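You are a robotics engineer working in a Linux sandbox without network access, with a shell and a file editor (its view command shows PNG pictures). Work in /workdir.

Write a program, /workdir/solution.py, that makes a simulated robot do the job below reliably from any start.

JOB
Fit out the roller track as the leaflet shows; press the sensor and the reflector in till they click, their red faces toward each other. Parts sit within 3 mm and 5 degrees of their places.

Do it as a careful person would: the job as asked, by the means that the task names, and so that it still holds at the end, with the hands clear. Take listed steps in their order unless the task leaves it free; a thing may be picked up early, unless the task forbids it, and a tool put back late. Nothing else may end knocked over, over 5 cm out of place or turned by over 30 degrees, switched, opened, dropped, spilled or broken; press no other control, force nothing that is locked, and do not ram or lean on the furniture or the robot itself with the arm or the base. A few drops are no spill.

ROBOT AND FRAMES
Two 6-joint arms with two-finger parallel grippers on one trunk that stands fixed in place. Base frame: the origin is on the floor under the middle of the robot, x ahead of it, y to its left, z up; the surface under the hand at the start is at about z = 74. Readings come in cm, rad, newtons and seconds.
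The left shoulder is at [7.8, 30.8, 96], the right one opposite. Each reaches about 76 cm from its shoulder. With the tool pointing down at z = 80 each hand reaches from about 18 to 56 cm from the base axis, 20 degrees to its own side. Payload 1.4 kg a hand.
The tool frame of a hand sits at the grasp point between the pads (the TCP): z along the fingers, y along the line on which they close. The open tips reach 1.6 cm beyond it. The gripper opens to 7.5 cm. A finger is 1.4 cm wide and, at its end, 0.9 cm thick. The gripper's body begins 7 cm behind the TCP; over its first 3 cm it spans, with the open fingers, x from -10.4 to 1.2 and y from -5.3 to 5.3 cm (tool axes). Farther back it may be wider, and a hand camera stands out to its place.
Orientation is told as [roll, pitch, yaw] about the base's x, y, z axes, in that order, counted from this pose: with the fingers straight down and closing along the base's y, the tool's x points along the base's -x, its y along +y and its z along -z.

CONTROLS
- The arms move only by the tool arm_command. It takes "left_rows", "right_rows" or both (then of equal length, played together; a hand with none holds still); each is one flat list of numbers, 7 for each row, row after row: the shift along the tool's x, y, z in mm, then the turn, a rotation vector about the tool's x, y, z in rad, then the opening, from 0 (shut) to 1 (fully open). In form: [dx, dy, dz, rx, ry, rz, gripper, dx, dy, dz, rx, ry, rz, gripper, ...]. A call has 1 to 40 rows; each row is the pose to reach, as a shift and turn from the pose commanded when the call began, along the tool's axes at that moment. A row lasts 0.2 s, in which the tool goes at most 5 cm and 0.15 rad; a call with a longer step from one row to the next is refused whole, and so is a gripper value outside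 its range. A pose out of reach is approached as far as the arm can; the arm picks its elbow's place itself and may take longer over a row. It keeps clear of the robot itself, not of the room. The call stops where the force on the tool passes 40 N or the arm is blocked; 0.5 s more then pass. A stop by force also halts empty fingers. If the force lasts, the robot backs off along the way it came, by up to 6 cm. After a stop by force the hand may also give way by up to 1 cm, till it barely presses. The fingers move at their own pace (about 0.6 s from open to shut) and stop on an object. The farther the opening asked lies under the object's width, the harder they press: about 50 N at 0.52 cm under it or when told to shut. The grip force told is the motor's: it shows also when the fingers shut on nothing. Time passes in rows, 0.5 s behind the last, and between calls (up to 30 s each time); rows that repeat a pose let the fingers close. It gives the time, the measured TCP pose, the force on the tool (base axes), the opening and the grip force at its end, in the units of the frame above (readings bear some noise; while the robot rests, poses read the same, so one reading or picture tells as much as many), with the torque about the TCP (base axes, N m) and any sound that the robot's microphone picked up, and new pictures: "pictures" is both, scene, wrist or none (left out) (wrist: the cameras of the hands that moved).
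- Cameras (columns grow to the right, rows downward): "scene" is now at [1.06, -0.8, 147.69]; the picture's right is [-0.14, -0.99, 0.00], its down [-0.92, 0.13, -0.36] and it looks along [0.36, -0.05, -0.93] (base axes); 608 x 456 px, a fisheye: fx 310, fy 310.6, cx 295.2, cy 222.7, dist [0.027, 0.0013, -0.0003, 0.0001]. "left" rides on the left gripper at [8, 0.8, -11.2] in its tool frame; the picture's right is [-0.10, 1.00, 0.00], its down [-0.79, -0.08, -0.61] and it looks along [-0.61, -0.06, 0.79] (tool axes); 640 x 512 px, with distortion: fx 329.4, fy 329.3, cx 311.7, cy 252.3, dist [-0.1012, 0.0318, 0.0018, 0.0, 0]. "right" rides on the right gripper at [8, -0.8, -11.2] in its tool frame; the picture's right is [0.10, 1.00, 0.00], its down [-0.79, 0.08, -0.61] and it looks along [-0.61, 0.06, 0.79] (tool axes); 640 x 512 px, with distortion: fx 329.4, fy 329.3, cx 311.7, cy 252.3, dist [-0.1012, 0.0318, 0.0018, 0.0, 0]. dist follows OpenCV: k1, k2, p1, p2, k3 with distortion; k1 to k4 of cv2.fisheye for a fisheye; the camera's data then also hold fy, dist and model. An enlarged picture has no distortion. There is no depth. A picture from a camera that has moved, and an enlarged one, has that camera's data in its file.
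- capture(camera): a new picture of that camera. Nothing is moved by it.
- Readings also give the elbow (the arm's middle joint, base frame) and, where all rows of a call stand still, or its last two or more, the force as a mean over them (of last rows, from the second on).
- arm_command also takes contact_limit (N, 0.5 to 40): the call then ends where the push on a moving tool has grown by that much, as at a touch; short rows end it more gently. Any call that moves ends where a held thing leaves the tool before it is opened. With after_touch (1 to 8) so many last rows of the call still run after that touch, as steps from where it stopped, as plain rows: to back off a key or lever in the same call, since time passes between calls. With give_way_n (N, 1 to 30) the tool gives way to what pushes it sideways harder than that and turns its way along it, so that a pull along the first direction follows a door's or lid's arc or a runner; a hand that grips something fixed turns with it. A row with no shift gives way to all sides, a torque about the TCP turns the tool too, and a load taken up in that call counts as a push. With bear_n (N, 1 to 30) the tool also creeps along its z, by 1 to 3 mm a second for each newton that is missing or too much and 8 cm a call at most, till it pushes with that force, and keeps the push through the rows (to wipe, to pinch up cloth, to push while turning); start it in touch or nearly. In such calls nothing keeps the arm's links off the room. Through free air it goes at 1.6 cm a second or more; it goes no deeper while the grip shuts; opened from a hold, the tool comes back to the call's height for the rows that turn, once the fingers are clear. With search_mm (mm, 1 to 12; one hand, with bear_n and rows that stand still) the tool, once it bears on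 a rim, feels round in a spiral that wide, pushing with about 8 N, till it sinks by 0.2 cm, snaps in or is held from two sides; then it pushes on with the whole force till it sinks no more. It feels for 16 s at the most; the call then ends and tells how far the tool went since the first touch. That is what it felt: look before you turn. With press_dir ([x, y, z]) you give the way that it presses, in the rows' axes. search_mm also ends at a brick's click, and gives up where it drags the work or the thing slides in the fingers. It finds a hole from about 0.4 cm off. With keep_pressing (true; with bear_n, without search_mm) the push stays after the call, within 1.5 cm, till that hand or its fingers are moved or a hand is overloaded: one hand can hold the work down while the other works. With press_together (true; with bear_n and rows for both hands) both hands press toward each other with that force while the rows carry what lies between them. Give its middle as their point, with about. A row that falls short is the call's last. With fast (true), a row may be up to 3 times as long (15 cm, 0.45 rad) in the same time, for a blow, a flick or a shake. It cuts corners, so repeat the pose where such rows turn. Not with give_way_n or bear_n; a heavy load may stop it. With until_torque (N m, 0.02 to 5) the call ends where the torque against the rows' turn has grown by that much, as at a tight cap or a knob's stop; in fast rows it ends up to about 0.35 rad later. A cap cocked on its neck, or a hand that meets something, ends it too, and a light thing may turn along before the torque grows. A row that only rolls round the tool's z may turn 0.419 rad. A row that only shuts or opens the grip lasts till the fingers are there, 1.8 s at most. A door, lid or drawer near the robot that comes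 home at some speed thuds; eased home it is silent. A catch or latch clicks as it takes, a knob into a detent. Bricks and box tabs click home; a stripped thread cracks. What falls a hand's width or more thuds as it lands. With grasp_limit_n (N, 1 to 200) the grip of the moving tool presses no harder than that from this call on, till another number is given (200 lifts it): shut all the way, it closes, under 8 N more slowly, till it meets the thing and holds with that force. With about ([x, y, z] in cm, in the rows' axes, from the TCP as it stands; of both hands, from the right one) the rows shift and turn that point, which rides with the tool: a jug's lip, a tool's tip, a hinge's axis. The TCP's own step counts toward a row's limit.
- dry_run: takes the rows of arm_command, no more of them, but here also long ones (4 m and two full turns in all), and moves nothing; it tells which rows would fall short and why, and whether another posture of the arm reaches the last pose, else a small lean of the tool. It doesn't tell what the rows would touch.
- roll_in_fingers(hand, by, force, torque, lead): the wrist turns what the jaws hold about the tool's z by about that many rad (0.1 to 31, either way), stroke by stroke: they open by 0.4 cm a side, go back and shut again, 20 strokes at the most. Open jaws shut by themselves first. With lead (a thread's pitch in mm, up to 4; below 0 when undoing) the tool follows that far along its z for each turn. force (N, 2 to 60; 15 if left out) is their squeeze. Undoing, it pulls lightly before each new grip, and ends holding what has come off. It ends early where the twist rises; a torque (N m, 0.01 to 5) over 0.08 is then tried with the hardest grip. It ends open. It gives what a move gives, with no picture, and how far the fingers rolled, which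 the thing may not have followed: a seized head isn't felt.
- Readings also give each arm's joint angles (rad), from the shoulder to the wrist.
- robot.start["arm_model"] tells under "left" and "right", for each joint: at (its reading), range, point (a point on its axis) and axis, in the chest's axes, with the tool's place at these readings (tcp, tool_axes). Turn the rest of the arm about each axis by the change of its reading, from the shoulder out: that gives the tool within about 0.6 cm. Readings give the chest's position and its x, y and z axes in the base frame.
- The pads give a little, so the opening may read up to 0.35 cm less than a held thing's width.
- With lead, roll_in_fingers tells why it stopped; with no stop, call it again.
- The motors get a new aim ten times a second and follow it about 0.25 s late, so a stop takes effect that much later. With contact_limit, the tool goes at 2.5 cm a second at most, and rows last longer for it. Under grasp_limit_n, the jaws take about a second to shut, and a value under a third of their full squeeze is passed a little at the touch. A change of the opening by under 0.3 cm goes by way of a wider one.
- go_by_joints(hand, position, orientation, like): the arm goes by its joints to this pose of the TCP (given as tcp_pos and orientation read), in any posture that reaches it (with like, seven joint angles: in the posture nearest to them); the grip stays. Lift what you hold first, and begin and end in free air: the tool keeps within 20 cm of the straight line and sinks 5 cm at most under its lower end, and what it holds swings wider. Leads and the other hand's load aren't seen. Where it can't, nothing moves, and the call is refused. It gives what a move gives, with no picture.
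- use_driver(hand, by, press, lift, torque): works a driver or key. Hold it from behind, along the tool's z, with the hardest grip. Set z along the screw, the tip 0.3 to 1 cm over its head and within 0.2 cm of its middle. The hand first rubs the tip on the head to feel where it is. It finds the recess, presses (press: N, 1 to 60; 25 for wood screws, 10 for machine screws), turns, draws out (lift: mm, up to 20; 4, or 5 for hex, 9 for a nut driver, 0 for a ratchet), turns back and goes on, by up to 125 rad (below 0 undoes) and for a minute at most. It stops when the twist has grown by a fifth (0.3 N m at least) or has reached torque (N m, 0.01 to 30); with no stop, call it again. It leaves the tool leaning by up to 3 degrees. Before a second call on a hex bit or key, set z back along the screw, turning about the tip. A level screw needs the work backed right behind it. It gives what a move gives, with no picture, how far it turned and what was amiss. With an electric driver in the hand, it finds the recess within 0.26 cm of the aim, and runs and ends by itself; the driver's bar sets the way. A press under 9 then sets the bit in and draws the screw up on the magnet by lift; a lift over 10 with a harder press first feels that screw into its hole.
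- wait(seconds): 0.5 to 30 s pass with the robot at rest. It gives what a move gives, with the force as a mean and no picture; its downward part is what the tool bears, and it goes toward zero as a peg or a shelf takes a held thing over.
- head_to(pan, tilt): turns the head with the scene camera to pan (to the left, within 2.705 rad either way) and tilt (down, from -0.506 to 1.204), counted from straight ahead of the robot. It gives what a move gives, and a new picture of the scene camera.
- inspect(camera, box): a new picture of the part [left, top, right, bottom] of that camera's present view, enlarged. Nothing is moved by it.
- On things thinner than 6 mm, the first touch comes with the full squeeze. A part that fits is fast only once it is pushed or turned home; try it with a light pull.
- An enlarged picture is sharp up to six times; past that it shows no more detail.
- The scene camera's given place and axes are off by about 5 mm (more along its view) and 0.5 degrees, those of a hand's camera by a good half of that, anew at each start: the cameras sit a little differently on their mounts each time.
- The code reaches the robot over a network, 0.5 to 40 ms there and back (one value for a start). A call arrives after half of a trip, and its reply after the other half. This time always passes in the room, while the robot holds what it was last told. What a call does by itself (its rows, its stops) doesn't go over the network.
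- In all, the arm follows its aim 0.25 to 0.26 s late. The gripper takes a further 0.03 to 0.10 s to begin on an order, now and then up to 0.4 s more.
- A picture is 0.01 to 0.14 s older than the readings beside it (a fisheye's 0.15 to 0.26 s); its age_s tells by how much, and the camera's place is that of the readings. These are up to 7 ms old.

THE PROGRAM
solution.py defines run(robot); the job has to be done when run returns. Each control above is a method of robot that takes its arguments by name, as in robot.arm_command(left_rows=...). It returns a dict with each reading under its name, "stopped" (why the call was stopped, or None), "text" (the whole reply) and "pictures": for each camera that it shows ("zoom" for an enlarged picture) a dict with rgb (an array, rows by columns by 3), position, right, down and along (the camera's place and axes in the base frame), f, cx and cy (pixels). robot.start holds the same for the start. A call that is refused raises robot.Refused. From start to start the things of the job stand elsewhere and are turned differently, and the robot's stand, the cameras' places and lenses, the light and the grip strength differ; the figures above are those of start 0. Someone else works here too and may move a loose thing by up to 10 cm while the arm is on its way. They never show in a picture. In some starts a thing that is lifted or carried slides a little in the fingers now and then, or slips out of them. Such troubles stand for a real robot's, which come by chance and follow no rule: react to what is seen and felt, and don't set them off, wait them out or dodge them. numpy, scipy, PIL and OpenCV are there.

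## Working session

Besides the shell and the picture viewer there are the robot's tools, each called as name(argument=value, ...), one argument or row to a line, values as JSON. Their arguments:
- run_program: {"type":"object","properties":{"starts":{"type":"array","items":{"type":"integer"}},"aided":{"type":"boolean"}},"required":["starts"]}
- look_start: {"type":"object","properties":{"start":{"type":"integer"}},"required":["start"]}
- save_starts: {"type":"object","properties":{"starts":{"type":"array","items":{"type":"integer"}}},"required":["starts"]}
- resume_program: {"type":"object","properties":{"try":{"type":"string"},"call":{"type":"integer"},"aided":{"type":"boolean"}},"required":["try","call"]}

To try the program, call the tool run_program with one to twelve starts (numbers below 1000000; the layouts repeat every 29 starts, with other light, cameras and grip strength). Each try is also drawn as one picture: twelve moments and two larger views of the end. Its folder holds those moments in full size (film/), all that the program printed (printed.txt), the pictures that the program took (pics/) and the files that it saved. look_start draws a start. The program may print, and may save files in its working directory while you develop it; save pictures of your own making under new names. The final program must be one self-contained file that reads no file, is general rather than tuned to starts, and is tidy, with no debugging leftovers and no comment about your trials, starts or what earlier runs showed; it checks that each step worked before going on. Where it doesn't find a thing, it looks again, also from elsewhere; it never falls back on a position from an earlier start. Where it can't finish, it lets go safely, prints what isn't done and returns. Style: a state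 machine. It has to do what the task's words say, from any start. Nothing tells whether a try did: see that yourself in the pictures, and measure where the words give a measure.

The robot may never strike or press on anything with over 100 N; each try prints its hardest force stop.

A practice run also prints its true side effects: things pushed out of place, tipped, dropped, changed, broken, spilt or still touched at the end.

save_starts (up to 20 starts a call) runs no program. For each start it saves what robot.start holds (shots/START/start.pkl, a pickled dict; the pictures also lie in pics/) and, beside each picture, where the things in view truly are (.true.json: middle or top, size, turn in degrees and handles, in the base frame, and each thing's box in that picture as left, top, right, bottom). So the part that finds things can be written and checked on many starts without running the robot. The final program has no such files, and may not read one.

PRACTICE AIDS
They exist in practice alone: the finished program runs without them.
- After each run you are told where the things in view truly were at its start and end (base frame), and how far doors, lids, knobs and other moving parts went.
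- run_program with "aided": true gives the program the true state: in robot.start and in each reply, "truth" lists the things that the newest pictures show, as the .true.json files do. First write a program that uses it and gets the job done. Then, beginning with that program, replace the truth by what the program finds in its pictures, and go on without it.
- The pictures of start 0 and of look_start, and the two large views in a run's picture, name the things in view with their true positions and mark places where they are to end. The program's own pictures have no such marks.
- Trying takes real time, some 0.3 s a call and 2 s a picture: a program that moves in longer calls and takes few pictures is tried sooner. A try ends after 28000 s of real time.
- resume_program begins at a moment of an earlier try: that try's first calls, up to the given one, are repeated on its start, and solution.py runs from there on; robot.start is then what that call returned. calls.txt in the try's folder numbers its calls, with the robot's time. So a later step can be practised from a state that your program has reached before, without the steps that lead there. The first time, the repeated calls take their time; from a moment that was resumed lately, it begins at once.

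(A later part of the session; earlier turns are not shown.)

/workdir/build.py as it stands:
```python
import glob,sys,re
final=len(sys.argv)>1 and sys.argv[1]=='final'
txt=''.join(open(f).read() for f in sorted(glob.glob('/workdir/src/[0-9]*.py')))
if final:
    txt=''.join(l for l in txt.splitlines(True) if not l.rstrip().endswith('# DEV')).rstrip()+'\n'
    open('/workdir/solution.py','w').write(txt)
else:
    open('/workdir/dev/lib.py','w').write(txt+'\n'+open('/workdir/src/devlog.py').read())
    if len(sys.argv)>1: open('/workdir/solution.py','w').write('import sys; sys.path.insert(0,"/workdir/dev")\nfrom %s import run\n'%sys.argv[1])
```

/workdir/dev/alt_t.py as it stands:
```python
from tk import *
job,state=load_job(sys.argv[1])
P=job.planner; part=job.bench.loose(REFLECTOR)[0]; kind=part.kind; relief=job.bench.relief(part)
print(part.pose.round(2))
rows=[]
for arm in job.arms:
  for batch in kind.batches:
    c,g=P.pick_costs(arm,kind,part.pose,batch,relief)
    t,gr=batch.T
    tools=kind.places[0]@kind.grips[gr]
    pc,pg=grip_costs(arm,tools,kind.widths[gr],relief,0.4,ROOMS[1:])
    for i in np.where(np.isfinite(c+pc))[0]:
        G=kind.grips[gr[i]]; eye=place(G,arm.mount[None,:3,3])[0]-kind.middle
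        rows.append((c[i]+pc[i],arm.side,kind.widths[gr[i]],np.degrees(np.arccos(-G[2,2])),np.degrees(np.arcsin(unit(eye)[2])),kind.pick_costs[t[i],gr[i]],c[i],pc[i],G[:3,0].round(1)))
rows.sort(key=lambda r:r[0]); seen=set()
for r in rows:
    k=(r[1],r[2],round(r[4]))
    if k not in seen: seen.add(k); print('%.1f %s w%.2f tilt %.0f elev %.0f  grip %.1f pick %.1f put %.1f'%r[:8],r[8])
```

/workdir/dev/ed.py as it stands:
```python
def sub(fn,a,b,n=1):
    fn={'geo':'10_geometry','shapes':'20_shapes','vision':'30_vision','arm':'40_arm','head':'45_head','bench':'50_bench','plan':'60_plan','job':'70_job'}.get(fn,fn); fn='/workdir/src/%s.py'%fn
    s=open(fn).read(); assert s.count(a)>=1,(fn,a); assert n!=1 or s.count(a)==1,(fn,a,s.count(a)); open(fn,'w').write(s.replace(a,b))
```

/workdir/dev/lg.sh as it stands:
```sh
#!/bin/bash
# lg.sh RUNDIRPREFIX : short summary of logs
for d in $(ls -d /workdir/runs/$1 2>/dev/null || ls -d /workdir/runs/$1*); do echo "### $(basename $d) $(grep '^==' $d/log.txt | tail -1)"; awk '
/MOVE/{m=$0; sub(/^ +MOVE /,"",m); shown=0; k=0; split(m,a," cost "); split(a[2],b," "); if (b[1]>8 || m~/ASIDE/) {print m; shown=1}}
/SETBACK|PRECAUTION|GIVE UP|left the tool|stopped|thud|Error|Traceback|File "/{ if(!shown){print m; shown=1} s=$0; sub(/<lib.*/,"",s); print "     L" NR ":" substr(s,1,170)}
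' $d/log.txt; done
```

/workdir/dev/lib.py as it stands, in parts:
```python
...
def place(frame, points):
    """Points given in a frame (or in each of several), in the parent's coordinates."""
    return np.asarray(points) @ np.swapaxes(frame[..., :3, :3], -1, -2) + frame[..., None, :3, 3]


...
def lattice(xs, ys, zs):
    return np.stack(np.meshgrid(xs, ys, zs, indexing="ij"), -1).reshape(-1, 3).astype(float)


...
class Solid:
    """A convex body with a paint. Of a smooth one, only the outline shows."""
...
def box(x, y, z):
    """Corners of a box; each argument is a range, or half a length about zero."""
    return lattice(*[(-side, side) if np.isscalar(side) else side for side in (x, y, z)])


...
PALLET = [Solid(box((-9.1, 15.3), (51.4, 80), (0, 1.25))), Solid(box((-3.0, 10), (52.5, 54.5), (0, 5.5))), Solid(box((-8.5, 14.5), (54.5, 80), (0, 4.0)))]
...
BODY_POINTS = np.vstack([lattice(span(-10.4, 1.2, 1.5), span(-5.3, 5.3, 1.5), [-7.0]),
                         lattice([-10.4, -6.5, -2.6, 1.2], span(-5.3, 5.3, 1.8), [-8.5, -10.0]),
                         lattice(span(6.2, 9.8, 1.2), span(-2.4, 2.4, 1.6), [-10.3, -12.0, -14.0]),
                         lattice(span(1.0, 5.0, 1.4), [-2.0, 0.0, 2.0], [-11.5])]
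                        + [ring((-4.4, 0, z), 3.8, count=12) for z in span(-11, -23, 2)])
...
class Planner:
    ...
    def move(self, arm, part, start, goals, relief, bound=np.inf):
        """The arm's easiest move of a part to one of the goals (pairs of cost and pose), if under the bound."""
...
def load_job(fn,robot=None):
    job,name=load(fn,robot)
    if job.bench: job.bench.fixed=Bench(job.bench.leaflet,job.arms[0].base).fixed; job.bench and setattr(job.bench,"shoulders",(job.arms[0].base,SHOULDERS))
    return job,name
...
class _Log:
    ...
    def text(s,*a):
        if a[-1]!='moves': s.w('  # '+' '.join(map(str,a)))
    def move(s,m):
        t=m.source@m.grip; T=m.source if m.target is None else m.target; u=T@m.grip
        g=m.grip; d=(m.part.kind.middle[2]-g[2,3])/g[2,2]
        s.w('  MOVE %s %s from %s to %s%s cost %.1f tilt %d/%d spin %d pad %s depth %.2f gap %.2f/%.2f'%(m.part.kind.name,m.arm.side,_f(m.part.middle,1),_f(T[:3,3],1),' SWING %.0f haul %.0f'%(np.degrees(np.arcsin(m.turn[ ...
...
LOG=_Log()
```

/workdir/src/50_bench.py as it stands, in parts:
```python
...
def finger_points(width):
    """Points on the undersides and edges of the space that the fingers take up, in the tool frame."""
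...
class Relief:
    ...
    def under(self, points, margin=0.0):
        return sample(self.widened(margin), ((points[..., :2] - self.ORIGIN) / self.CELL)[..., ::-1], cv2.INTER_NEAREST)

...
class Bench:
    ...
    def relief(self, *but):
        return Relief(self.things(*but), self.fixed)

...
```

View /workdir/pics/show.png

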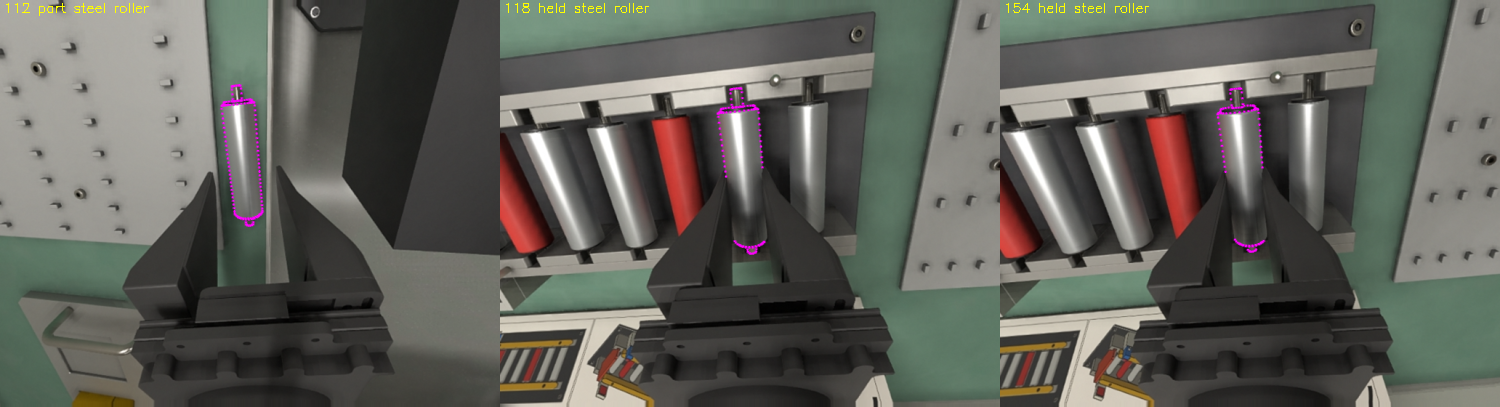

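```bash
cd /workdir && python build.py >/dev/null; cd dev; ls ../runs/046_start85/dbg | grep "back_out\|s0491"; grep -n "pin\|PIN" ../src/20_shapes.py | head; cat > stuck_t.py <<'E'
from tk import *
for f in sys.argv[1:]:
    job,state=load_job(f); a=job.move.arm; rel=job.bench.relief(job.move.part)
    for name,tool in (('now',a.tool),('goal',job.move.target@job.move.grip)):
        P=np.vstack([finger_points(2.1),BODY_POINTS]); W=place(tool,P)
        out=[]
        for m in (0,0.2,0.5):
            c=W[:,2]-rel.under(W,m); i=c.argmin(); out.append('m%.1f %.2f tool%s world%s'%(m,c[i],P[i].round(1),W[i].round(1)))
        print(name,tool[:3,0].round(2),tool[:3,1].round(2),' | '.join(out))
E
python stuck_t.py ../runs/046_start85/dbg/s0340_back_out.pkl ../runs/046_start85/dbg/s0415_back_out.pkl ../runs/046_start85/dbg/s0491_release.pkl
```

```text
s0340_back_out.pkl
s0365_back_out.pkl
s0390_back_out.pkl
s0415_back_out.pkl
s0440_back_out.pkl
s0465_back_out.pkl
s0491_release.pkl
now [-0.97  0.    0.26] [ 0.  1. -0.] m0.0 1.08 tool[-5.   2.8 -1.2] world[ 5.6 12.1  6.6] | m0.2 0.07 tool[-5.   2.2 -1.2] world[ 5.6 11.5  6.6] | m0.5 -0.09 tool[-5.   2.2 -1.2] world[ 5.6 11.5  6.6]
goal [-0.97  0.    0.26] [0. 1. 0.] m0.0 0.16 tool[-5.   1.  -1.2] world[ 5.6 10.4  5.7] | m0.2 -0.68 tool[-4.4  1.6 -1.2] world[ 4.9 11.   5.8] | m0.5 -1.02 tool[-5.   1.6 -1.2] world[ 5.6 11.   5.7]
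now [-0.97  0.    0.25] [0.01 1.   0.02] m0.0 0.19 tool[-4.4  2.2 -1.2] world[ 5.1 11.5  6.7] | m0.2 0.03 tool[-4.4  2.2 -1.2] world[ 5.1 11.5  6.7] | m0.5 -0.14 tool[-5.   2.2 -1.2] world[ 5.7 11.5  6.6]
goal [-0.97  0.    0.26] [0. 1. 0.] m0.0 0.16 tool[-5.   1.  -1.2] world[ 5.6 10.4  5.7] | m0.2 -0.68 tool[-4.4  1.6 -1.2] world[ 4.9 11.   5.8] | m0.5 -1.02 tool[-5.   1.6 -1.2] world[ 5.6 11.   5.7]
now [-0.98 -0.01  0.22] [-0.    1.    0.04] m0.0 0.88 tool[-5.  -2.8 -1.2] world[5.7 6.5 6.4] | m0.2 0.05 tool[-4.4  1.6 -1.2] world[ 5.  11.   6.7] | m0.5 -0.14 tool[-5.   1.6 -1.2] world[ 5.7 11.   6.5]
goal [-0.97  0.    0.26] [0. 1. 0.] m0.0 0.16 tool[-5.   1.  -1.2] world[ 5.6 10.4  5.7] | m0.2 -0.68 tool[-4.4  1.6 -1.2] world[ 4.9 11.   5.8] | m0.5 -1.02 tool[-5.   1.6 -1.2] world[ 5.6 11.   5.7]
```

```bash
cd /workdir && sed -n 118,185p src/20_shapes.py
```

```text
BENCH_HEIGHT = 74.0
RAIL_TOP = 5.5
NOTCHES = [13.3 - 4 * k for k in range(7)]
STOP_SLOT, SOCKET_Y, SOCKET_X, POST_TOP = -14.3, -10.7, 7.4, 6.2
SENSOR_HOLDER, REFLECTOR_HOLDER = (-3.98, -38.55, 1.79), (1.34, -38.55, 1.79)


def socket_solids(mouth, height, ends, half_x, half_y):
    """A post with a square hole in its top."""
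    boxes = [box(ends, (side * half_y, side * 1.39), (-height, 0)) for side in (-1, 1)]
    boxes += [box(wall, half_y, (-height, 0)) for wall in ((ends[0], -half_x), (half_x, ends[1]))]
    return [Solid(corners + mouth) for corners in boxes + [box(half_x, half_y, (-height, -1.1))]]


def track_solids():
    solids = [Solid(box(8.77, 18.26, (0, 0.8)))]
    cuts = [(y, 0.36, 1.33) for y in NOTCHES] + [(STOP_SLOT, 0.455, 2.75)]
    highs, lows = [16.3] + [y - half for y, half, _ in cuts], [y + half for y, half, _ in cuts] + [-16.3]
    for side in (-1, 1):
        teeth = (side * 4.41, side * 5.24)
        solids.append(Solid(box((side * 5.24, side * 5.99), 16.3, (0.8, RAIL_TOP))))
        for low, high in zip(lows, highs):
            crown = (low + 0.18 * (low > -16), high - 0.18 * (high < 16))
            solids.append(Solid(box(teeth, (low, high), (0.8, 5.28)), box(teeth, crown, (5.4, RAIL_TOP))))
        solids += [Solid(box(teeth, (y - half, y + half), (0.8, RAIL_TOP - depth))) for y, half, depth in cuts]
        for y in (11.3, -8.7):
            levels = ((RAIL_TOP, 0.245), (6.48, 0.245), (6.68, 0.1))
            solids.append(Solid(*[ring((side * 5.2, y, z), radius) for z, radius in levels]))
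        solids += [Solid(*[ring((side * 7.6, y, z), 0.42) for z in (0.8, 1.17)]) for y in (-17.1, 17.1)]
    return (solids + socket_solids((-SOCKET_X, SOCKET_Y, POST_TOP), 5.4, (-1.09, 1.29), 0.55, 0.56)
            + socket_solids((SOCKET_X, SOCKET_Y, POST_TOP), 5.4, (-1.11, 1.1), 0.28, 0.955))


def fixture_solids():
    """The roller tray and the holder strip, which are bolted to the bench beside the track."""
    solids = [Solid(box((-10.5, 14.45), (23.3, 43.25), (0, 0.6))), Solid(box((-7.97, 16.93), (-41.07, -35.94), (0, 0.6)))]
    solids += [Solid(box(0.37, 0.17, (0.6, 1.0)) + at) for at in lattice([-7.5, -0.9, 4.9, 11.5], 24.9 + 2.4 * np.arange(8), [0])]
    solids += socket_solids(SENSOR_HOLDER, 1.19, (-1.09, 1.09), 0.59, 0.59) + socket_solids(REFLECTOR_HOLDER, 1.19, (-1.09, 1.09), 0.32, 0.99)
    solids += [Solid(box(0.56, 0.33, (0.6, 1.72)) + at) for at in lattice([6.66, 13.47], [-39.39, -37.72], [0])]
    return solids + [Solid(*[ring((x, y, z), 0.42) for z in (0.6, 0.97)]) for x, y in ((2, 28.5), (2, 38.1), (-6.9, -38.5), (15.9, -38.5))]


TRACK = Shape(track_solids(), step=0.4)
FIXTURES = Shape(TRACK.solids + fixture_solids(), step=0.4)
PALLET = [Solid(box((-9.1, 15.3), (51.4, 80), (0, 1.25))), Solid(box((-3.0, 10), (52.5, 54.5), (0, 5.5))), Solid(box((-8.5, 14.5), (54.5, 80), (0, 4.0)))]
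NEXT_BENCH_AND_WALL = [Solid(box((-35, 45), (-75, -53), (0, 5.5))), Solid(box((35, 49), 75, (0, 60)))]
# The plate that carries the robot's shoulders, in the base frame.
SHOULDERS = [Solid(box((-7.5, 17.1), 43.5, (82, 86.2)))] + [Solid(*[ring((6, y, z), 5.0) for z in (86, 101)]) for y in (-30, 30)]
LEAFLET = Shape([Solid(box((0, 0.3), 21.1, (0.15, 0.15)), box((14.7, 15.0), 21.1, (25.5, 25.5)), smooth=True)], step=1.0)
LEAFLET_BULK = [Solid(box((-0.1, 20), 21.2, (0, 0)), box((14.5, 20), 21.2, (26.5, 26.5)))]
BENCH_X, BENCH_Y = (-15.1, 35.0), (-48.5, 62.0)
BENCH_TOP = Shape([Solid(box((-15.1, 60), (-48.5, 90), (-3, 0)))], step=1.0)
SEAMS = Shape([Solid(box((side * 5.24, side * 5.99), 16.3, (RAIL_TOP - 0.05, RAIL_TOP))) for side in (-1, 1)], step=1.0)
TRACK_BULK = ([Solid(box((side * 4.41, side * 5.99), 16.3, (0, RAIL_TOP))) for side in (-1, 1)]
              + [Solid(box((side * 6.1, side * 8.5), (SOCKET_Y - 1.39, SOCKET_Y + 1.39), (0, POST_TOP))) for side in (-1, 1)])


def roller_shape(paint):
    solids = [rod([(-4.0, 1.05), (-3.95, 1.1), (3.95, 1.1), (4.0, 1.05)], paint, count=32)]
    for end in (-1, 1):
        solids += [rod([(end * 4.0, 0.935), (end * 4.13, 0.935), (end * 4.18, 0.885)], "black", count=24),
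                   rod([(end * 4.18, 0.3), (end * 5.03, 0.3), (end * 5.08, 0.25)], None, count=12)]
    return Shape(solids)


GUIDE_HOLES = np.array([-10 * Y, 10 * Y])
```

```bash
cd /workdir/dev && python - <<'E'
from ed import sub
sub('shapes','''# The plate that carries''','''# The guides' pins count as thicker, or they would pass between the points that stand for a finger.
PIN_BULK = [Solid(box(0.4, 0.4, (0, 6.68)) + at) for at in lattice([-5.2, 5.2], [11.3, -8.7], [0])]
# The plate that carries''')
sub('bench','FIXTURES.solids + PALLET + NEXT','FIXTURES.solids + PIN_BULK + PALLET + NEXT')
sub('job','''            except (GiveUp, self.robot.Refused) as reason:
                print(f"Giving up: {reason}.")
                LOG.text("GIVE UP", reason)  # DEV
''','''            except Exception as reason:
                print(f"Giving up: {reason}.")
                LOG.text("GIVE UP", __import__("traceback").format_exc())  # DEV
''')
E
cd .. && python build.py go && cd dev && python alt_t.py ../runs/046_start44/dbg/s0648_choose.pkl | sed -n 5,10p; cat go.py; echo '{"resume":["046_start44",648,"choose"]}' > cfg.json; sed -n 645,652p ../runs/046_start44/calls.txt | cut -c1-100
```

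```text
7.4 right w1.05 tilt 30 elev 84  grip 4.5 pick 4.5 put 2.9 [0.  0.9 0.5]
7.7 right w1.05 tilt 30 elev 87  grip 2.7 pick 2.7 put 5.0 [0.  0.9 0.5]
7.8 right w1.05 tilt 30 elev 86  grip 1.8 pick 1.8 put 6.1 [0.  0.9 0.5]
8.4 right w1.05 tilt 38 elev 80  grip 5.1 pick 5.1 put 3.3 [0.  0.8 0.6]
8.4 right w1.05 tilt 38 elev 81  grip 5.1 pick 5.1 put 3.4 [0.  0.8 0.6]
8.6 right w1.05 tilt 45 elev 73  grip 5.6 pick 5.8 put 2.8 [0.  0.7 0.7]
import lib,traceback,json,os,glob
def run(robot):
    cfg=json.load(open('/workdir/dev/cfg.json')); L=lib.LOG; L.skip=[lib.KINDS[i] for i in cfg.get('skip',[])]
    robot=L.begin(robot); lib.cv2.setNumThreads(1); L.w("env "+str({k:v for k,v in os.environ.items() if "THREAD" in k}))
    try:
        if cfg.get('resume'):
            fn=glob.glob('/workdir/runs/%s*/dbg/s%04d_%s*.pkl'%tuple(cfg['resume']))[0]; job,name=lib.load_job(fn,robot); L.calls=cfg['resume'][1]
            job.work(getattr(job,name))
        else: lib.run(robot)
    except Exception: L.w(traceback.format_exc()); print(traceback.format_exc()[-600:])
645 1256.0 s arm_command
646 1258.0 s arm_command
647 1261.2 s arm_command
648 1261.2 s capture
649 1263.0 s arm_command
650 1267.2 s arm_command
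651 1267.2 s capture
652 1269.5 s arm_command
```

resume_program(
  try="046_start44",
  call=648,
)

```text
start 44: the program ran to its end; ended at 3040 s after 921 calls; force stops 0; side effects: rt sensor is still touched; picture: runs/047_start44/film.png
truly, at the start (base frame, cm): steel roller middle [38.0, 5.5, 75.1], turned 28.0 degrees; steel roller middle [43.8, 27.9, 75.7], turned -3.0 degrees; brake roller middle [70.2, 31.3, 75.1], turned 15.0 degrees; steel roller middle [45.5, 39.4, 75.7], turned -90.0 degrees; steel roller middle [74.2, 42.7, 75.1], turned 82.0 degrees; brake roller middle [50.5, 50.2, 75.1], turned 98.0 degrees; steel roller middle [51.6, 26.5, 75.6], turned 2.0 degrees; side guide middle [51.0, -22.3, 74.9], turned 0.0 degrees; side guide middle [56.7, -27.0, 74.9], turned -6.0 degrees; end stop middle [59.7, -34.8, 77.6], turned -90.0 degrees; light sensor middle [39.8, -41.2, 76.1], turned 165.0 degrees; reflector middle [70.2, -40.6, 76.4], turned 76.0 degrees; solenoid valve middle [23.5, -60.0, 76.3], turned -90.0 degrees; blanking block middle [33.5, -60.0, 75.7], turned -90.0 degrees; pallet box middle [45.5, 60.6, 75.8], turned -90.0 degrees; solenoid valve middle [23.5, -68.0, 76.3], turned -90.0 degrees
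truly, at the end (base frame, cm): steel roller middle [49.8, -7.0, 78.5], turned -90.0 degrees; steel roller middle [49.7, 0.9, 78.5], turned -90.0 degrees; brake roller middle [49.8, 8.9, 78.5], turned 90.0 degrees; steel roller middle [49.7, 16.9, 78.5], turned -90.0 degrees; steel roller middle [49.8, 12.9, 78.5], turned 90.0 degrees; brake roller middle [49.6, -3.1, 78.5], turned 90.0 degrees; steel roller middle [49.4, 5.0, 77.4], turned -112.0 degrees; side guide middle [54.9, 5.9, 81.6], turned 91.0 degrees; side guide middle [40.9, 6.5, 78.0], turned 101.0 degrees; end stop middle [48.5, -10.3, 80.2], turned -84.0 degrees; reflector middle [43.0, -20.3, 74.6], turned -30.0 degrees; solenoid valve middle [23.5, -60.0, 76.3], turned -90.0 degrees; solenoid valve middle [23.5, -68.0, 76.3], turned -90.0 degrees; blanking block middle [33.5, -60.0, 75.7], turned -90.0 degrees; solenoid valve middle [33.5, -68.0, 76.3], turned -90.0 degrees
Setback: the reflector is not where it was seen.
Setback: the reflector is not where it was seen.
Setback: the reflector is not where it was seen.
Setback: the reflector is not where it was seen.
Setback: the reflector is not where it was seen.
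Setback: the reflector is not where it was seen.
Giving up: too many moves were needed.
Not fitted: 1 x reflector.
```

```bash
cd /workdir && echo '{}' > dev/cfg.json; head -60 runs/047_start44/log.txt | cut -c1-170; dev/lg.sh 047_start44 | head -40
```

```text
env {'OPENBLAS_NUM_THREADS': '1', 'OMP_NUM_THREADS': '1'}
== choose call 648 t 0 real 0
  MOVE reflector right from [1.5 -38.4 3.8] to [7.4 -10.7 6.2] cost 7.4 tilt 30/29 spin 0 pad [0.0 1.6] depth 2.62 gap 1.30/1.30
== approach call 648 t 0 real 0
  c649 r n3  at[0.96 -38.24 10.71] lag[0.33 -0.17 0.71] w3.70 F[0 -0 -2] 
  c650 r n18  at[1.20 -38.73 13.04] lag[0.26 -0.02 0.08] w3.70 F[-5 -2 1] 
  f001 locate e0.67 p1.00 s0.12 at[-0.22 -0.24 -0.21][-0.3 0.1 -0.0] sd[0.051 0.013 0.217]
  f002 part reflector e0.37 p0.70 s1.00 at[2.63 -39.35 1.99][8.5 -0.9 -179.0] sd[0.032 0.071 0.270]
== seek call 651 t 1265 real 6
  # PRECAUTION ('seek', <lib.Part object at 0x7f5c62d26850>)
  c652 r n7  at[-1.06 -36.13 15.18] lag[0.11 -0.15 0.40] w7.49 F[3 0 1] 
  f003 locate e0.64 p1.00 s0.24 at[0.28 -0.30 -0.22][-0.2 -0.2 -0.2] sd[0.026 0.009 0.057]
  f004 part reflector e0.39 p0.70 s1.00 at[2.01 -39.86 1.64][0.2 0.4 -179.7] sd[0.032 0.030 0.059]
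  # SETBACK the reflector is not where it was seen
== survey call 653 t 1268 real 8
  c654 r n29  at[-44.98 -59.36 25.78] lag[0.07 0.13 0.05] w7.49 F[-0 -3 1] 
  f005 survey ref [5.7 -38.8 1.3] m0.38
== calibrate call 663 t 1276 real 31
== look_around call 663 t 1276 real 31
== choose call 663 t 1276 real 31
  MOVE reflector right from [5.7 -38.8 1.3] to [-9.1 -21.9 0.6] ASIDE cost 23.8 tilt 25/7 spin -3 pad [-1.8 0.0] depth 3.61 gap 1.30/1.30
== approach call 663 t 1276 real 43
  c664 r n18  at[4.29 -38.49 9.81] lag[0.44 -0.11 0.05] w5.58 F[-2 -0 0] 
  f006 locate e0.72 p1.00 s0.11 at[-0.01 -0.06 -0.11][-0.1 0.0 -0.0] sd[0.060 0.013 0.080]
  f007 part reflector e0.55 p0.79 s1.00 at[7.13 -38.36 2.56][-2.1 -107.4 1.4] sd[0.056 0.034 0.074]
== grasp call 665 t 1302 real 55
  c666 r n5  at[4.68 -38.18 6.77] lag[0.07 -0.21 -0.17] w5.58 F[-2 0 2] 
  f008 locate e0.72 p1.00 s0.12 at[-0.03 0.01 -0.23][-0.3 0.0 0.0] sd[0.051 0.010 0.067]
  f009 part reflector e0.66 p0.79 s1.00 at[6.79 -38.36 3.00][-0.8 -118.8 0.4] sd[0.047 0.030 0.049]
  c668 r n12  at[4.15 -38.33 5.55] lag[0.10 -0.17 0.49] w5.58 F[7 0 -1] 
  c669 r n6  at[3.80 -38.33 4.90] lag[0.25 -0.17 0.54] w5.58 F[-2 2 0] 
  c670 r n3  at[3.92 -38.36 4.72] lag[0.16 -0.14 0.43] w5.58 F[7 1 -2] 
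  c671 r n6  at[3.81 -38.31 4.51] lag[0.20 -0.17 0.35] w5.58 F[1 0 -1] 
  c672 r n6  at[3.84 -38.31 4.44] lag[0.19 -0.18 0.11] w5.58 F[-0 1 1] 
  c673 r n6  at[3.93 -38.34 4.28] lag[0.09 -0.16 -0.03] w5.58 F[1 -1 0] 
  c674 r n6  at[3.92 -38.33 4.05] lag[0.04 -0.16 -0.10] w5.58 F[0 0 1] 
  c675 r n6  at[3.79 -38.30 3.60] lag[0.11 -0.20 0.06] w5.58 F[1 1 1] 
  c676 r n4  at[3.82 -38.34 3.47] lag[0.10 -0.17 -0.00] w5.58 F[-0 -0 1] 
  # at grip [0.01 0.01 -0.06][-0.1 -0.1 -0.1]
  c677 r n4  at[3.85 -38.38 3.47] lag[0.07 -0.14 -0.00] w2.87 F[1 1 2] 
== carry call 677 t 1323 real 65
  c678 r n7  at[3.50 -38.35 5.19] lag[0.43 -0.16 0.77] w2.87 F[-0 1 -2] 
  c679 r n4  at[3.61 -38.31 9.58] lag[0.29 -0.21 0.83] w2.87 F[0 -1 -2] 
  c680 r n27  at[-7.98 -23.91 7.61] lag[0.09 -0.05 0.29] w2.87 F[3 0 -1] 
  c681 r n4  at[-7.93 -23.99 4.94] lag[0.04 0.03 -0.04] w2.87 F[-6 -1 2] 
== align call 681 t 1333 real 72
  f010 locate e0.62 p1.00 s0.07 at[-0.03 -0.00 -0.20][-0.2 0.1 -0.1] sd[0.023 0.042 0.035]
  f011 held reflector e0.50 p0.70 s0.75 at[-9.05 -21.96 3.33][91.3 -53.2 90.4] sd[0.048 0.052 0.064]
  # align [-0.01 0.05 -1.82][-0.8 -0.1 0.1]
  c683 r n6  at[-8.12 -23.92 4.37] lag[0.27 -0.04 0.16] w2.87 F[-0 -2 -2] 
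  c684 r n6  at[-7.91 -23.83 4.08] lag[0.19 -0.15 0.01] w2.87 F[-1 -1 0] 
  c685 r n6  at[-7.78 -24.01 3.69] lag[0.06 -0.05 -0.06] w2.87 F[-4 -0 2] 
  c686 r n6  at[-7.84 -23.85 3.22] lag[0.05 -0.19 -0.04] w2.87 F[2 -1 2] 
  f012 locate e0.50 p1.00 s0.05 at[-0.05 0.04 0.04][-0.0 -0.0 -0.0] sd[0.067 0.050 0.104]
  f013 held reflector e0.53 p0.70 s0.74 at[-8.96 -21.86 1.44][90.8 -52.4 90.9] sd[0.047 0.051 0.063]
  # align [-0.11 -0.07 -0.77][-0.1 0.1 -0.1]
  c688 r n6  at[-7.87 -23.91 2.99] lag[0.06 -0.21 -0.06] w2.87 F[0 0 0] 
  c689 r n6  at[-7.92 -24.01 2.80] lag[0.09 -0.14 -0.06] w2.87 F[0 -0 1] 
  c690 r n6  at[-7.97 -24.01 2.50] lag[0.15 -0.11 0.04] w2.87 F[0 -0 2] 
  # at entry [0.07 0.05 -0.09][0.2 0.0 0.2]
### 047_start44 == finish call 1569 t 3039 real 1706
reflector right from [1.5 -38.4 3.8] to [7.4 -10.7 6.2] cost 7.4 tilt 30/29 spin 0 pad [0.0 1.6] depth 2.62 gap 1.30/1.30
     L10:  # PRECAUTION ('seek', 
     L14:  # SETBACK the reflector is not where it was seen
reflector right from [5.7 -38.8 1.3] to [-9.1 -21.9 0.6] ASIDE cost 23.8 tilt 25/7 spin -3 pad [-1.8 0.0] depth 3.61 gap 1.30/1.30
reflector right from [-8.0 -23.4 0.7] to [1.3 -38.5 1.8] ASIDE cost 6.4 tilt 23/60 spin 0 pad [-1.4 0.0] depth 3.15 gap 1.30/1.30
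     L99:  # SETBACK the reflector is not where it was seen
reflector right from [-7.9 -23.5 0.4] to [-6.2 -22.9 0.6] ASIDE cost 26.8 tilt 19/14 spin 3 pad [-0.7 0.0] depth 2.76 gap 1.30/1.30
reflector right from [-6.9 -24.5 0.6] to [-6.2 -22.9 0.6] ASIDE cost 23.2 tilt 14/14 spin 0 pad [-0.7 0.0] depth 2.41 gap 1.30/1.30
reflector right from [-7.0 -24.4 0.6] to [-6.2 -22.9 0.6] ASIDE cost 23.2 tilt 14/14 spin 0 pad [-0.7 0.0] depth 2.41 gap 1.30/1.30
reflector right from [-6.9 -24.4 0.6] to [-6.2 -22.9 0.6] ASIDE cost 23.2 tilt 14/14 spin 0 pad [-0.7 0.0] depth 2.41 gap 1.30/1.30
reflector right from [-7.0 -24.4 0.6] to [-6.2 -22.9 0.6] ASIDE cost 23.2 tilt 14/14 spin 0 pad [-0.7 0.0] depth 2.41 gap 1.30/1.30
reflector right from [-7.0 -24.5 0.6] to [-6.2 -22.9 0.6] ASIDE cost 23.2 tilt 14/14 spin 0 pad [-0.7 0.0] depth 2.41 gap 1.30/1.30
reflector right from [-7.0 -24.5 0.6] to [-6.2 -22.9 0.6] ASIDE cost 23.2 tilt 14/14 spin 0 pad [-0.7 0.0] depth 2.41 gap 1.30/1.30
reflector right from [-7.0 -24.4 0.6] to [-6.2 -22.9 0.6] ASIDE cost 23.2 tilt 14/14 spin 0 pad [-0.7 0.0] depth 2.41 gap 1.30/1.30
reflector right from [-6.9 -24.5 0.6] to [-6.2 -22.9 0.6] ASIDE cost 23.2 tilt 14/14 spin 0 pad [-0.7 0.0] depth 2.41 gap 1.30/1.30
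reflector right from [-7.1 -24.5 0.6] to [-6.2 -22.9 0.6] ASIDE cost 23.2 tilt 14/14 spin 0 pad [-0.7 0.0] depth 2.41 gap 1.30/1.30
reflector right from [-7.0 -24.5 0.6] to [-6.2 -22.9 0.6] ASIDE cost 23.2 tilt 14/14 spin 0 pad [-0.7 0.0] depth 2.41 gap 1.30/1.30
reflector right from [-7.0 -24.5 0.6] to [-6.2 -22.9 0.6] ASIDE cost 23.2 tilt 14/14 spin 0 pad [-0.7 0.0] depth 2.41 gap 1.30/1.30
reflector right from [-6.9 -24.4 0.6] to [-6.2 -22.9 0.6] ASIDE cost 23.2 tilt 14/14 spin 0 pad [-0.7 0.0] depth 2.41 gap 1.30/1.30
reflector right from [-7.0 -24.5 0.6] to [-6.2 -22.9 0.6] ASIDE cost 23.2 tilt 14/14 spin 0 pad [-0.7 0.0] depth 2.41 gap 1.30/1.30
reflector right from [-7.0 -24.5 0.6] to [-6.2 -22.9 0.6] ASIDE cost 23.2 tilt 14/14 spin 0 pad [-0.7 0.0] depth 2.41 gap 1.30/1.30
reflector right from [-6.9 -24.4 0.6] to [-6.2 -22.9 0.6] ASIDE cost 23.2 tilt 14/14 spin 0 pad [-0.7 0.0] depth 2.41 gap 1.30/1.30
reflector right from [-7.1 -24.5 0.6] to [-6.2 -22.9 0.6] ASIDE cost 23.2 tilt 14/14 spin 0 pad [-0.7 0.0] depth 2.41 gap 1.30/1.30
reflector right from [-7.1 -24.4 0.6] to [-6.2 -22.9 0.6] ASIDE cost 23.2 tilt 14/14 spin 0 pad [-0.7 0.0] depth 2.41 gap 1.30/1.30
reflector right from [-7.0 -24.4 0.6] to [-6.2 -22.9 0.6] ASIDE cost 23.2 tilt 14/14 spin 0 pad [-0.7 0.0] depth 2.41 gap 1.30/1.30
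reflector right from [-7.0 -24.5 0.6] to [-6.2 -22.9 0.6] ASIDE cost 23.2 tilt 14/14 spin 0 pad [-0.7 0.0] depth 2.41 gap 1.30/1.30
reflector right from [-6.9 -24.4 0.6] to [-6.2 -22.9 0.6] ASIDE cost 23.2 tilt 14/14 spin 0 pad [-0.7 0.0] depth 2.41 gap 1.30/1.30
reflector right from [-7.0 -24.5 0.6] to [1.3 -38.5 1.8] ASIDE cost 14.2 tilt 29/60 spin 0 pad [-1.4 0.0] depth 3.65 gap 1.30/1.30
     L1281:  # PRECAUTION ('new grip', 
reflector right from [-7.0 -24.4 0.9] to [1.3 -38.5 1.8] ASIDE cost 12.5 tilt 33/45 spin -1 pad [-0.7 0.0] depth 2.88 gap 1.30/1.30
     L1288:  # PRECAUTION ('new grip', 
     L1305:  # SETBACK the reflector is not where it was seen
reflector right from [-7.3 -24.3 1.6] to [7.4 -10.7 6.2] cost 8.8 tilt 49/45 spin -84 pad [0.0 -0.3] depth 2.31 gap 1.30/0.50
     L1318:  # PRECAUTION ('seek', 
reflector right from [-6.3 -24.8 0.7] to [1.3 -38.5 1.8] ASIDE cost 11.1 tilt 47/52 spin -75 pad [0.0 0.8] depth 3.59 gap 1.30/1.30
     L1329:  # PRECAUTION ('seek', 
     L1333:  # SETBACK the reflector is not where it was seen
reflector right from [-7.3 -24.3 1.6] to [1.3 -38.5 1.8] ASIDE cost 6.5 tilt 49/45 spin -84 pad [0.0 0.6] depth 1.51 gap 1.30/1.30
     L1346:  # PRECAUTION ('seek', 
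```

View /workdir/runs/047_start44/film.png

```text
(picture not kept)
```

```bash
cd /workdir && grep -n "" runs/047_start44/log.txt | sed -n '60,135p;1268,1400p' | grep -v "  c[0-9]" | cut -c1-170
```

```text
60:  # at entry [0.07 0.05 -0.09][0.2 0.0 0.2]
61:== set_down call 690 t 1347 real 84
67:== release call 695 t 1355 real 88
71:== check call 698 t 1361 real 91
72:  f014 locate e0.68 p1.00 s0.11 at[0.03 -0.12 -0.02][0.0 0.0 0.0] sd[0.015 0.034 0.030]
73:  f015 part reflector e0.59 p0.97 s1.00 at[-9.17 -21.69 0.30][81.2 -45.9 97.6] sd[0.045 0.058 0.091]
75:  f016 locate e0.74 p1.00 s0.16 at[-0.02 -0.04 -0.01][0.2 0.0 -0.1] sd[0.042 0.009 0.080]
76:  f017 part reflector e0.74 p0.82 s1.00 at[-9.03 -21.80 0.42][84.9 -47.9 95.6] sd[0.019 0.034 0.130]
77:  # placed [-0.03 -0.13 0.15][6.1 3.3 -0.9]
78:== choose call 701 t 1369 real 98
79:  MOVE reflector right from [-8.0 -23.4 0.7] to [1.3 -38.5 1.8] ASIDE cost 6.4 tilt 23/60 spin 0 pad [-1.4 0.0] depth 3.15 gap 1.30/1.30
80:== approach call 701 t 1369 real 122
82:  f018 locate e0.72 p1.00 s0.13 at[-0.29 0.07 0.10][0.2 0.7 -0.1] sd[0.025 0.009 0.055]
83:  f019 part reflector e0.68 p0.70 s1.00 at[-9.11 -21.76 1.06][90.3 -53.9 93.1] sd[0.022 0.017 0.157]
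84:== grasp call 703 t 1397 real 133
86:  f020 locate e0.66 p1.00 s0.12 at[0.07 -0.08 0.07][0.1 0.1 -0.0] sd[0.027 0.014 0.058]
87:  f021 part reflector e0.66 p0.70 s1.00 at[-9.14 -21.79 1.32][96.0 -60.6 90.8] sd[0.019 0.019 0.099]
97:  # at grip [-0.11 -0.04 -0.70][-0.1 0.2 0.2]
99:  # SETBACK the reflector is not where it was seen
100:== survey call 715 t 1418 real 143
103:  f022 survey ref [-7.9 -23.5 0.4] m0.62
104:== calibrate call 726 t 1424 real 162
105:== look_around call 726 t 1424 real 162
106:== choose call 726 t 1424 real 162
107:  MOVE reflector right from [-7.9 -23.5 0.4] to [-6.2 -22.9 0.6] ASIDE cost 26.8 tilt 19/14 spin 3 pad [-0.7 0.0] depth 2.76 gap 1.30/1.30
108:== approach call 726 t 1424 real 187
110:  f023 locate e0.76 p1.00 s0.18 at[-0.09 0.14 -0.07][-0.0 0.2 0.1] sd[0.033 0.010 0.042]
111:  f024 part reflector e0.63 p0.91 s1.00 at[-7.08 -25.13 0.60][-46.3 -81.1 -46.3] sd[0.027 0.035 0.049]
112:== grasp call 728 t 1458 real 203
114:  f025 locate e0.73 p1.00 s0.19 at[0.17 -0.25 -0.11][-0.0 0.1 -0.4] sd[0.026 0.009 0.035]
115:  f026 part reflector e0.67 p0.88 s1.00 at[-7.09 -25.15 0.60][-46.1 -81.1 -46.3] sd[0.028 0.035 0.042]
123:  # at grip [0.15 0.03 0.16][-0.1 -0.3 -0.2]
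125:== carry call 738 t 1478 real 214
130:== align call 742 t 1488 real 221
131:  f027 locate e0.61 p1.00 s0.03 at[0.00 -0.10 -0.20][-0.1 0.2 0.0] sd[0.088 0.024 0.118]
132:  f028 locate e0.53 p1.00 s0.04 at[0.01 -0.09 -0.19][-0.1 0.1 0.0] sd[0.088 0.023 0.116]
133:  f029 held reflector e0.76 p0.75 s0.74 at[-6.33 -22.77 3.28][46.5 -81.1 46.8] sd[0.032 0.055 0.050]
134:  # align [0.18 -0.16 -1.81][0.1 0.2 0.1]
1271:== check call 1495 t 2837 real 1403
1272:  f273 locate e0.59 p1.00 s0.08 at[0.02 0.08 0.07][0.1 -0.0 0.1] sd[0.082 0.024 0.100]
1273:  f274 part reflector e0.69 p0.92 s1.00 at[-6.01 -22.79 0.61][46.8 -80.8 46.8] sd[0.023 0.035 0.045]
1274:  # placed [-0.15 -0.13 -0.04][0.1 -0.1 -0.1]
1275:== choose call 1496 t 2837 real 1404
1276:  MOVE reflector right from [-7.0 -24.5 0.6] to [1.3 -38.5 1.8] ASIDE cost 14.2 tilt 29/60 spin 0 pad [-1.4 0.0] depth 3.65 gap 1.30/1.30
1277:== approach call 1496 t 2837 real 1415
1279:  f275 locate e0.76 p1.00 s0.16 at[0.11 0.00 0.23][0.2 -0.0 -0.1] sd[0.021 0.012 0.080]
1280:  f276 part reflector e0.86 p0.76 s1.00 at[-6.04 -22.81 0.53][40.3 -71.5 51.2] sd[0.017 0.015 0.121]
1281:  # PRECAUTION ('new grip', <lib.Part object at 0x7f5c6095c750>)
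1282:== choose call 1498 t 2855 real 1427
1283:  MOVE reflector right from [-7.0 -24.4 0.9] to [1.3 -38.5 1.8] ASIDE cost 12.5 tilt 33/45 spin -1 pad [-0.7 0.0] depth 2.88 gap 1.30/1.30
1284:== approach call 1498 t 2855 real 1439
1286:  f277 locate e0.76 p1.00 s0.19 at[0.11 -0.02 0.24][0.3 -0.0 -0.2] sd[0.021 0.011 0.059]
1287:  f278 part reflector e0.83 p0.83 s1.00 at[-5.94 -22.83 0.47][36.6 -75.5 54.5] sd[0.021 0.018 0.118]
1288:  # PRECAUTION ('new grip', <lib.Part object at 0x7f5c6095c750>)
1289:== grasp call 1500 t 2869 real 1447
1291:  f279 locate e0.68 p1.00 s0.18 at[-0.20 0.12 0.11][0.1 -0.2 0.3] sd[0.024 0.014 0.088]
1292:  f280 part reflector e0.72 p0.88 s0.81 at[-6.00 -22.78 0.76][40.0 -79.7 51.5] sd[0.034 0.016 0.107]
1303:  # at grip [-0.11 -0.08 -0.58][-0.9 0.5 -0.0]
1305:  # SETBACK the reflector is not where it was seen
1306:== survey call 1513 t 2890 real 1461
1308:  f281 survey ref [-7.3 -24.3 1.6] m0.59
1309:== calibrate call 1523 t 2896 real 1482
1310:== look_around call 1523 t 2896 real 1482
1311:== choose call 1523 t 2896 real 1482
1312:  MOVE reflector right from [-7.3 -24.3 1.6] to [7.4 -10.7 6.2] cost 8.8 tilt 49/45 spin -84 pad [0.0 -0.3] depth 2.31 gap 1.30/0.50
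1313:== approach call 1523 t 2896 real 1482
1315:  f282 locate e0.56 p1.00 s0.38 at[-0.02 0.14 0.02][0.1 -0.1 0.1] sd[0.016 0.036 0.021]
1316:  f283 part reflector e0.30 p0.80 s0.62 at[-5.69 -23.67 0.34][-18.8 -122.1 93.5] sd[0.170 0.291 0.196]
1317:== seek call 1525 t 2912 real 1493
1318:  # PRECAUTION ('seek', <lib.Part object at 0x7f5c6095d240>)
1320:  f284 locate e0.73 p1.00 s0.16 at[-0.08 -0.06 -0.11][-0.2 0.2 0.2] sd[0.029 0.018 0.045]
1321:  f285 part reflector e0.37 p0.85 s1.00 at[-5.32 -23.17 1.04][-19.6 -118.4 95.9] sd[0.047 0.088 0.303]
1322:== choose call 1527 t 2916 real 1497
1323:  MOVE reflector right from [-6.3 -24.8 0.7] to [1.3 -38.5 1.8] ASIDE cost 11.1 tilt 47/52 spin -75 pad [0.0 0.8] depth 3.59 gap 1.30/1.30
1324:== approach call 1527 t 2916 real 1517
1326:  f286 locate e0.58 p1.00 s0.36 at[0.15 -0.06 -0.00][0.1 0.0 -0.3] sd[0.016 0.039 0.024]
1327:  f287 part reflector e0.24 p0.70 s1.00 at[-5.26 -23.32 1.51][-31.1 -109.2 109.4] sd[0.041 0.076 0.055]
1328:== seek call 1529 t 2940 real 1529
1329:  # PRECAUTION ('seek', <lib.Part object at 0x7f5c6095d240>)
1331:  f288 locate e0.77 p1.00 s0.17 at[-0.12 0.13 -0.02][0.1 -0.0 0.2] sd[0.064 0.014 0.109]
1332:  f289 part reflector e0.31 p0.90 s1.00 at[-5.35 -22.81 0.71][-20.6 -113.6 103.8] sd[0.029 0.053 0.203]
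1333:  # SETBACK the reflector is not where it was seen
1334:== survey call 1531 t 2946 real 1537
1336:  f290 survey ref [-7.3 -24.3 1.6] m0.59
1337:== calibrate call 1541 t 2953 real 1559
1338:== look_around call 1541 t 2953 real 1559
1339:== choose call 1541 t 2953 real 1559
1340:  MOVE reflector right from [-7.3 -24.3 1.6] to [1.3 -38.5 1.8] ASIDE cost 6.5 tilt 49/45 spin -84 pad [0.0 0.6] depth 1.51 gap 1.30/1.30
1341:== approach call 1541 t 2953 real 1575
1343:  f291 locate e0.54 p1.00 s0.40 at[-0.07 0.19 0.05][0.1 -0.1 0.1] sd[0.016 0.037 0.022]
1344:  f292 part reflector e0.29 p0.70 s0.72 at[-5.72 -23.71 0.36][-19.6 -126.1 91.3] sd[0.170 0.299 0.173]
1345:== seek call 1543 t 2987 real 1593
1346:  # PRECAUTION ('seek', <lib.Part object at 0x7f5c6095d1d0>)
1348:  f293 locate e0.72 p1.00 s0.43 at[-0.06 0.03 -0.09][-0.1 0.0 0.0] sd[0.011 0.007 0.014]
1349:  f294 part reflector e0.24 p0.87 s1.00 at[-7.50 -22.53 1.47][-29.4 -110.6 110.6] sd[0.034 0.029 0.059]
1350:  # SETBACK the reflector is not where it was seen
1351:== survey call 1545 t 2990 real 1597
1353:  f295 survey ref [-7.3 -24.3 1.6] m0.42
1354:== calibrate call 1555 t 2996 real 1620
1355:== look_around call 1555 t 2996 real 1620
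1356:== choose call 1555 t 2996 real 1620
1357:  MOVE reflector right from [-7.3 -24.3 1.6] to [1.3 -38.5 1.8] ASIDE cost 6.5 tilt 49/45 spin -84 pad [0.0 0.6] depth 1.51 gap 1.30/1.30
1358:== approach call 1555 t 2996 real 1635
1360:  f296 locate e0.56 p1.00 s0.40 at[-0.08 0.15 -0.00][0.1 -0.0 0.1] sd[0.016 0.035 0.021]
1361:  f297 part reflector e0.28 p0.70 s0.75 at[-5.70 -23.70 0.40][-19.8 -127.0 89.4] sd[0.174 0.306 0.172]
1362:== seek call 1557 t 3028 real 1656
1363:  # PRECAUTION ('seek', <lib.Part object at 0x7f5c6095d160>)
1365:  f298 locate e0.72 p1.00 s0.18 at[0.08 -0.19 -0.12][-0.2 -0.2 0.1] sd[0.023 0.012 0.062]
1366:  f299 part reflector e0.35 p0.70 s1.00 at[-5.84 -23.52 0.92][-10.4 -122.2 91.2] sd[0.100 0.251 0.287]
1367:  # SETBACK the reflector is not where it was seen
1368:== survey call 1559 t 3031 real 1660
1370:  f300 survey ref [-7.3 -24.3 1.2] m0.67
1371:== calibrate call 1569 t 3039 real 1686
1372:== look_around call 1569 t 3039 real 1686
1373:== choose call 1569 t 3039 real 1686
1374:  # GIVE UP Traceback (most recent call last):
1375:  File "/workdir/dev/lib.py", line 2177, in work
1376:    state = state()
1377:  File "/workdir/dev/lib.py", line 1925, in choose
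1378:    raise GiveUp("too many moves were needed")
1379:lib.GiveUp: too many moves were needed
1380:
1381:== give_up call 1569 t 3039 real 1706
1382:== finish call 1569 t 3039 real 1706
```

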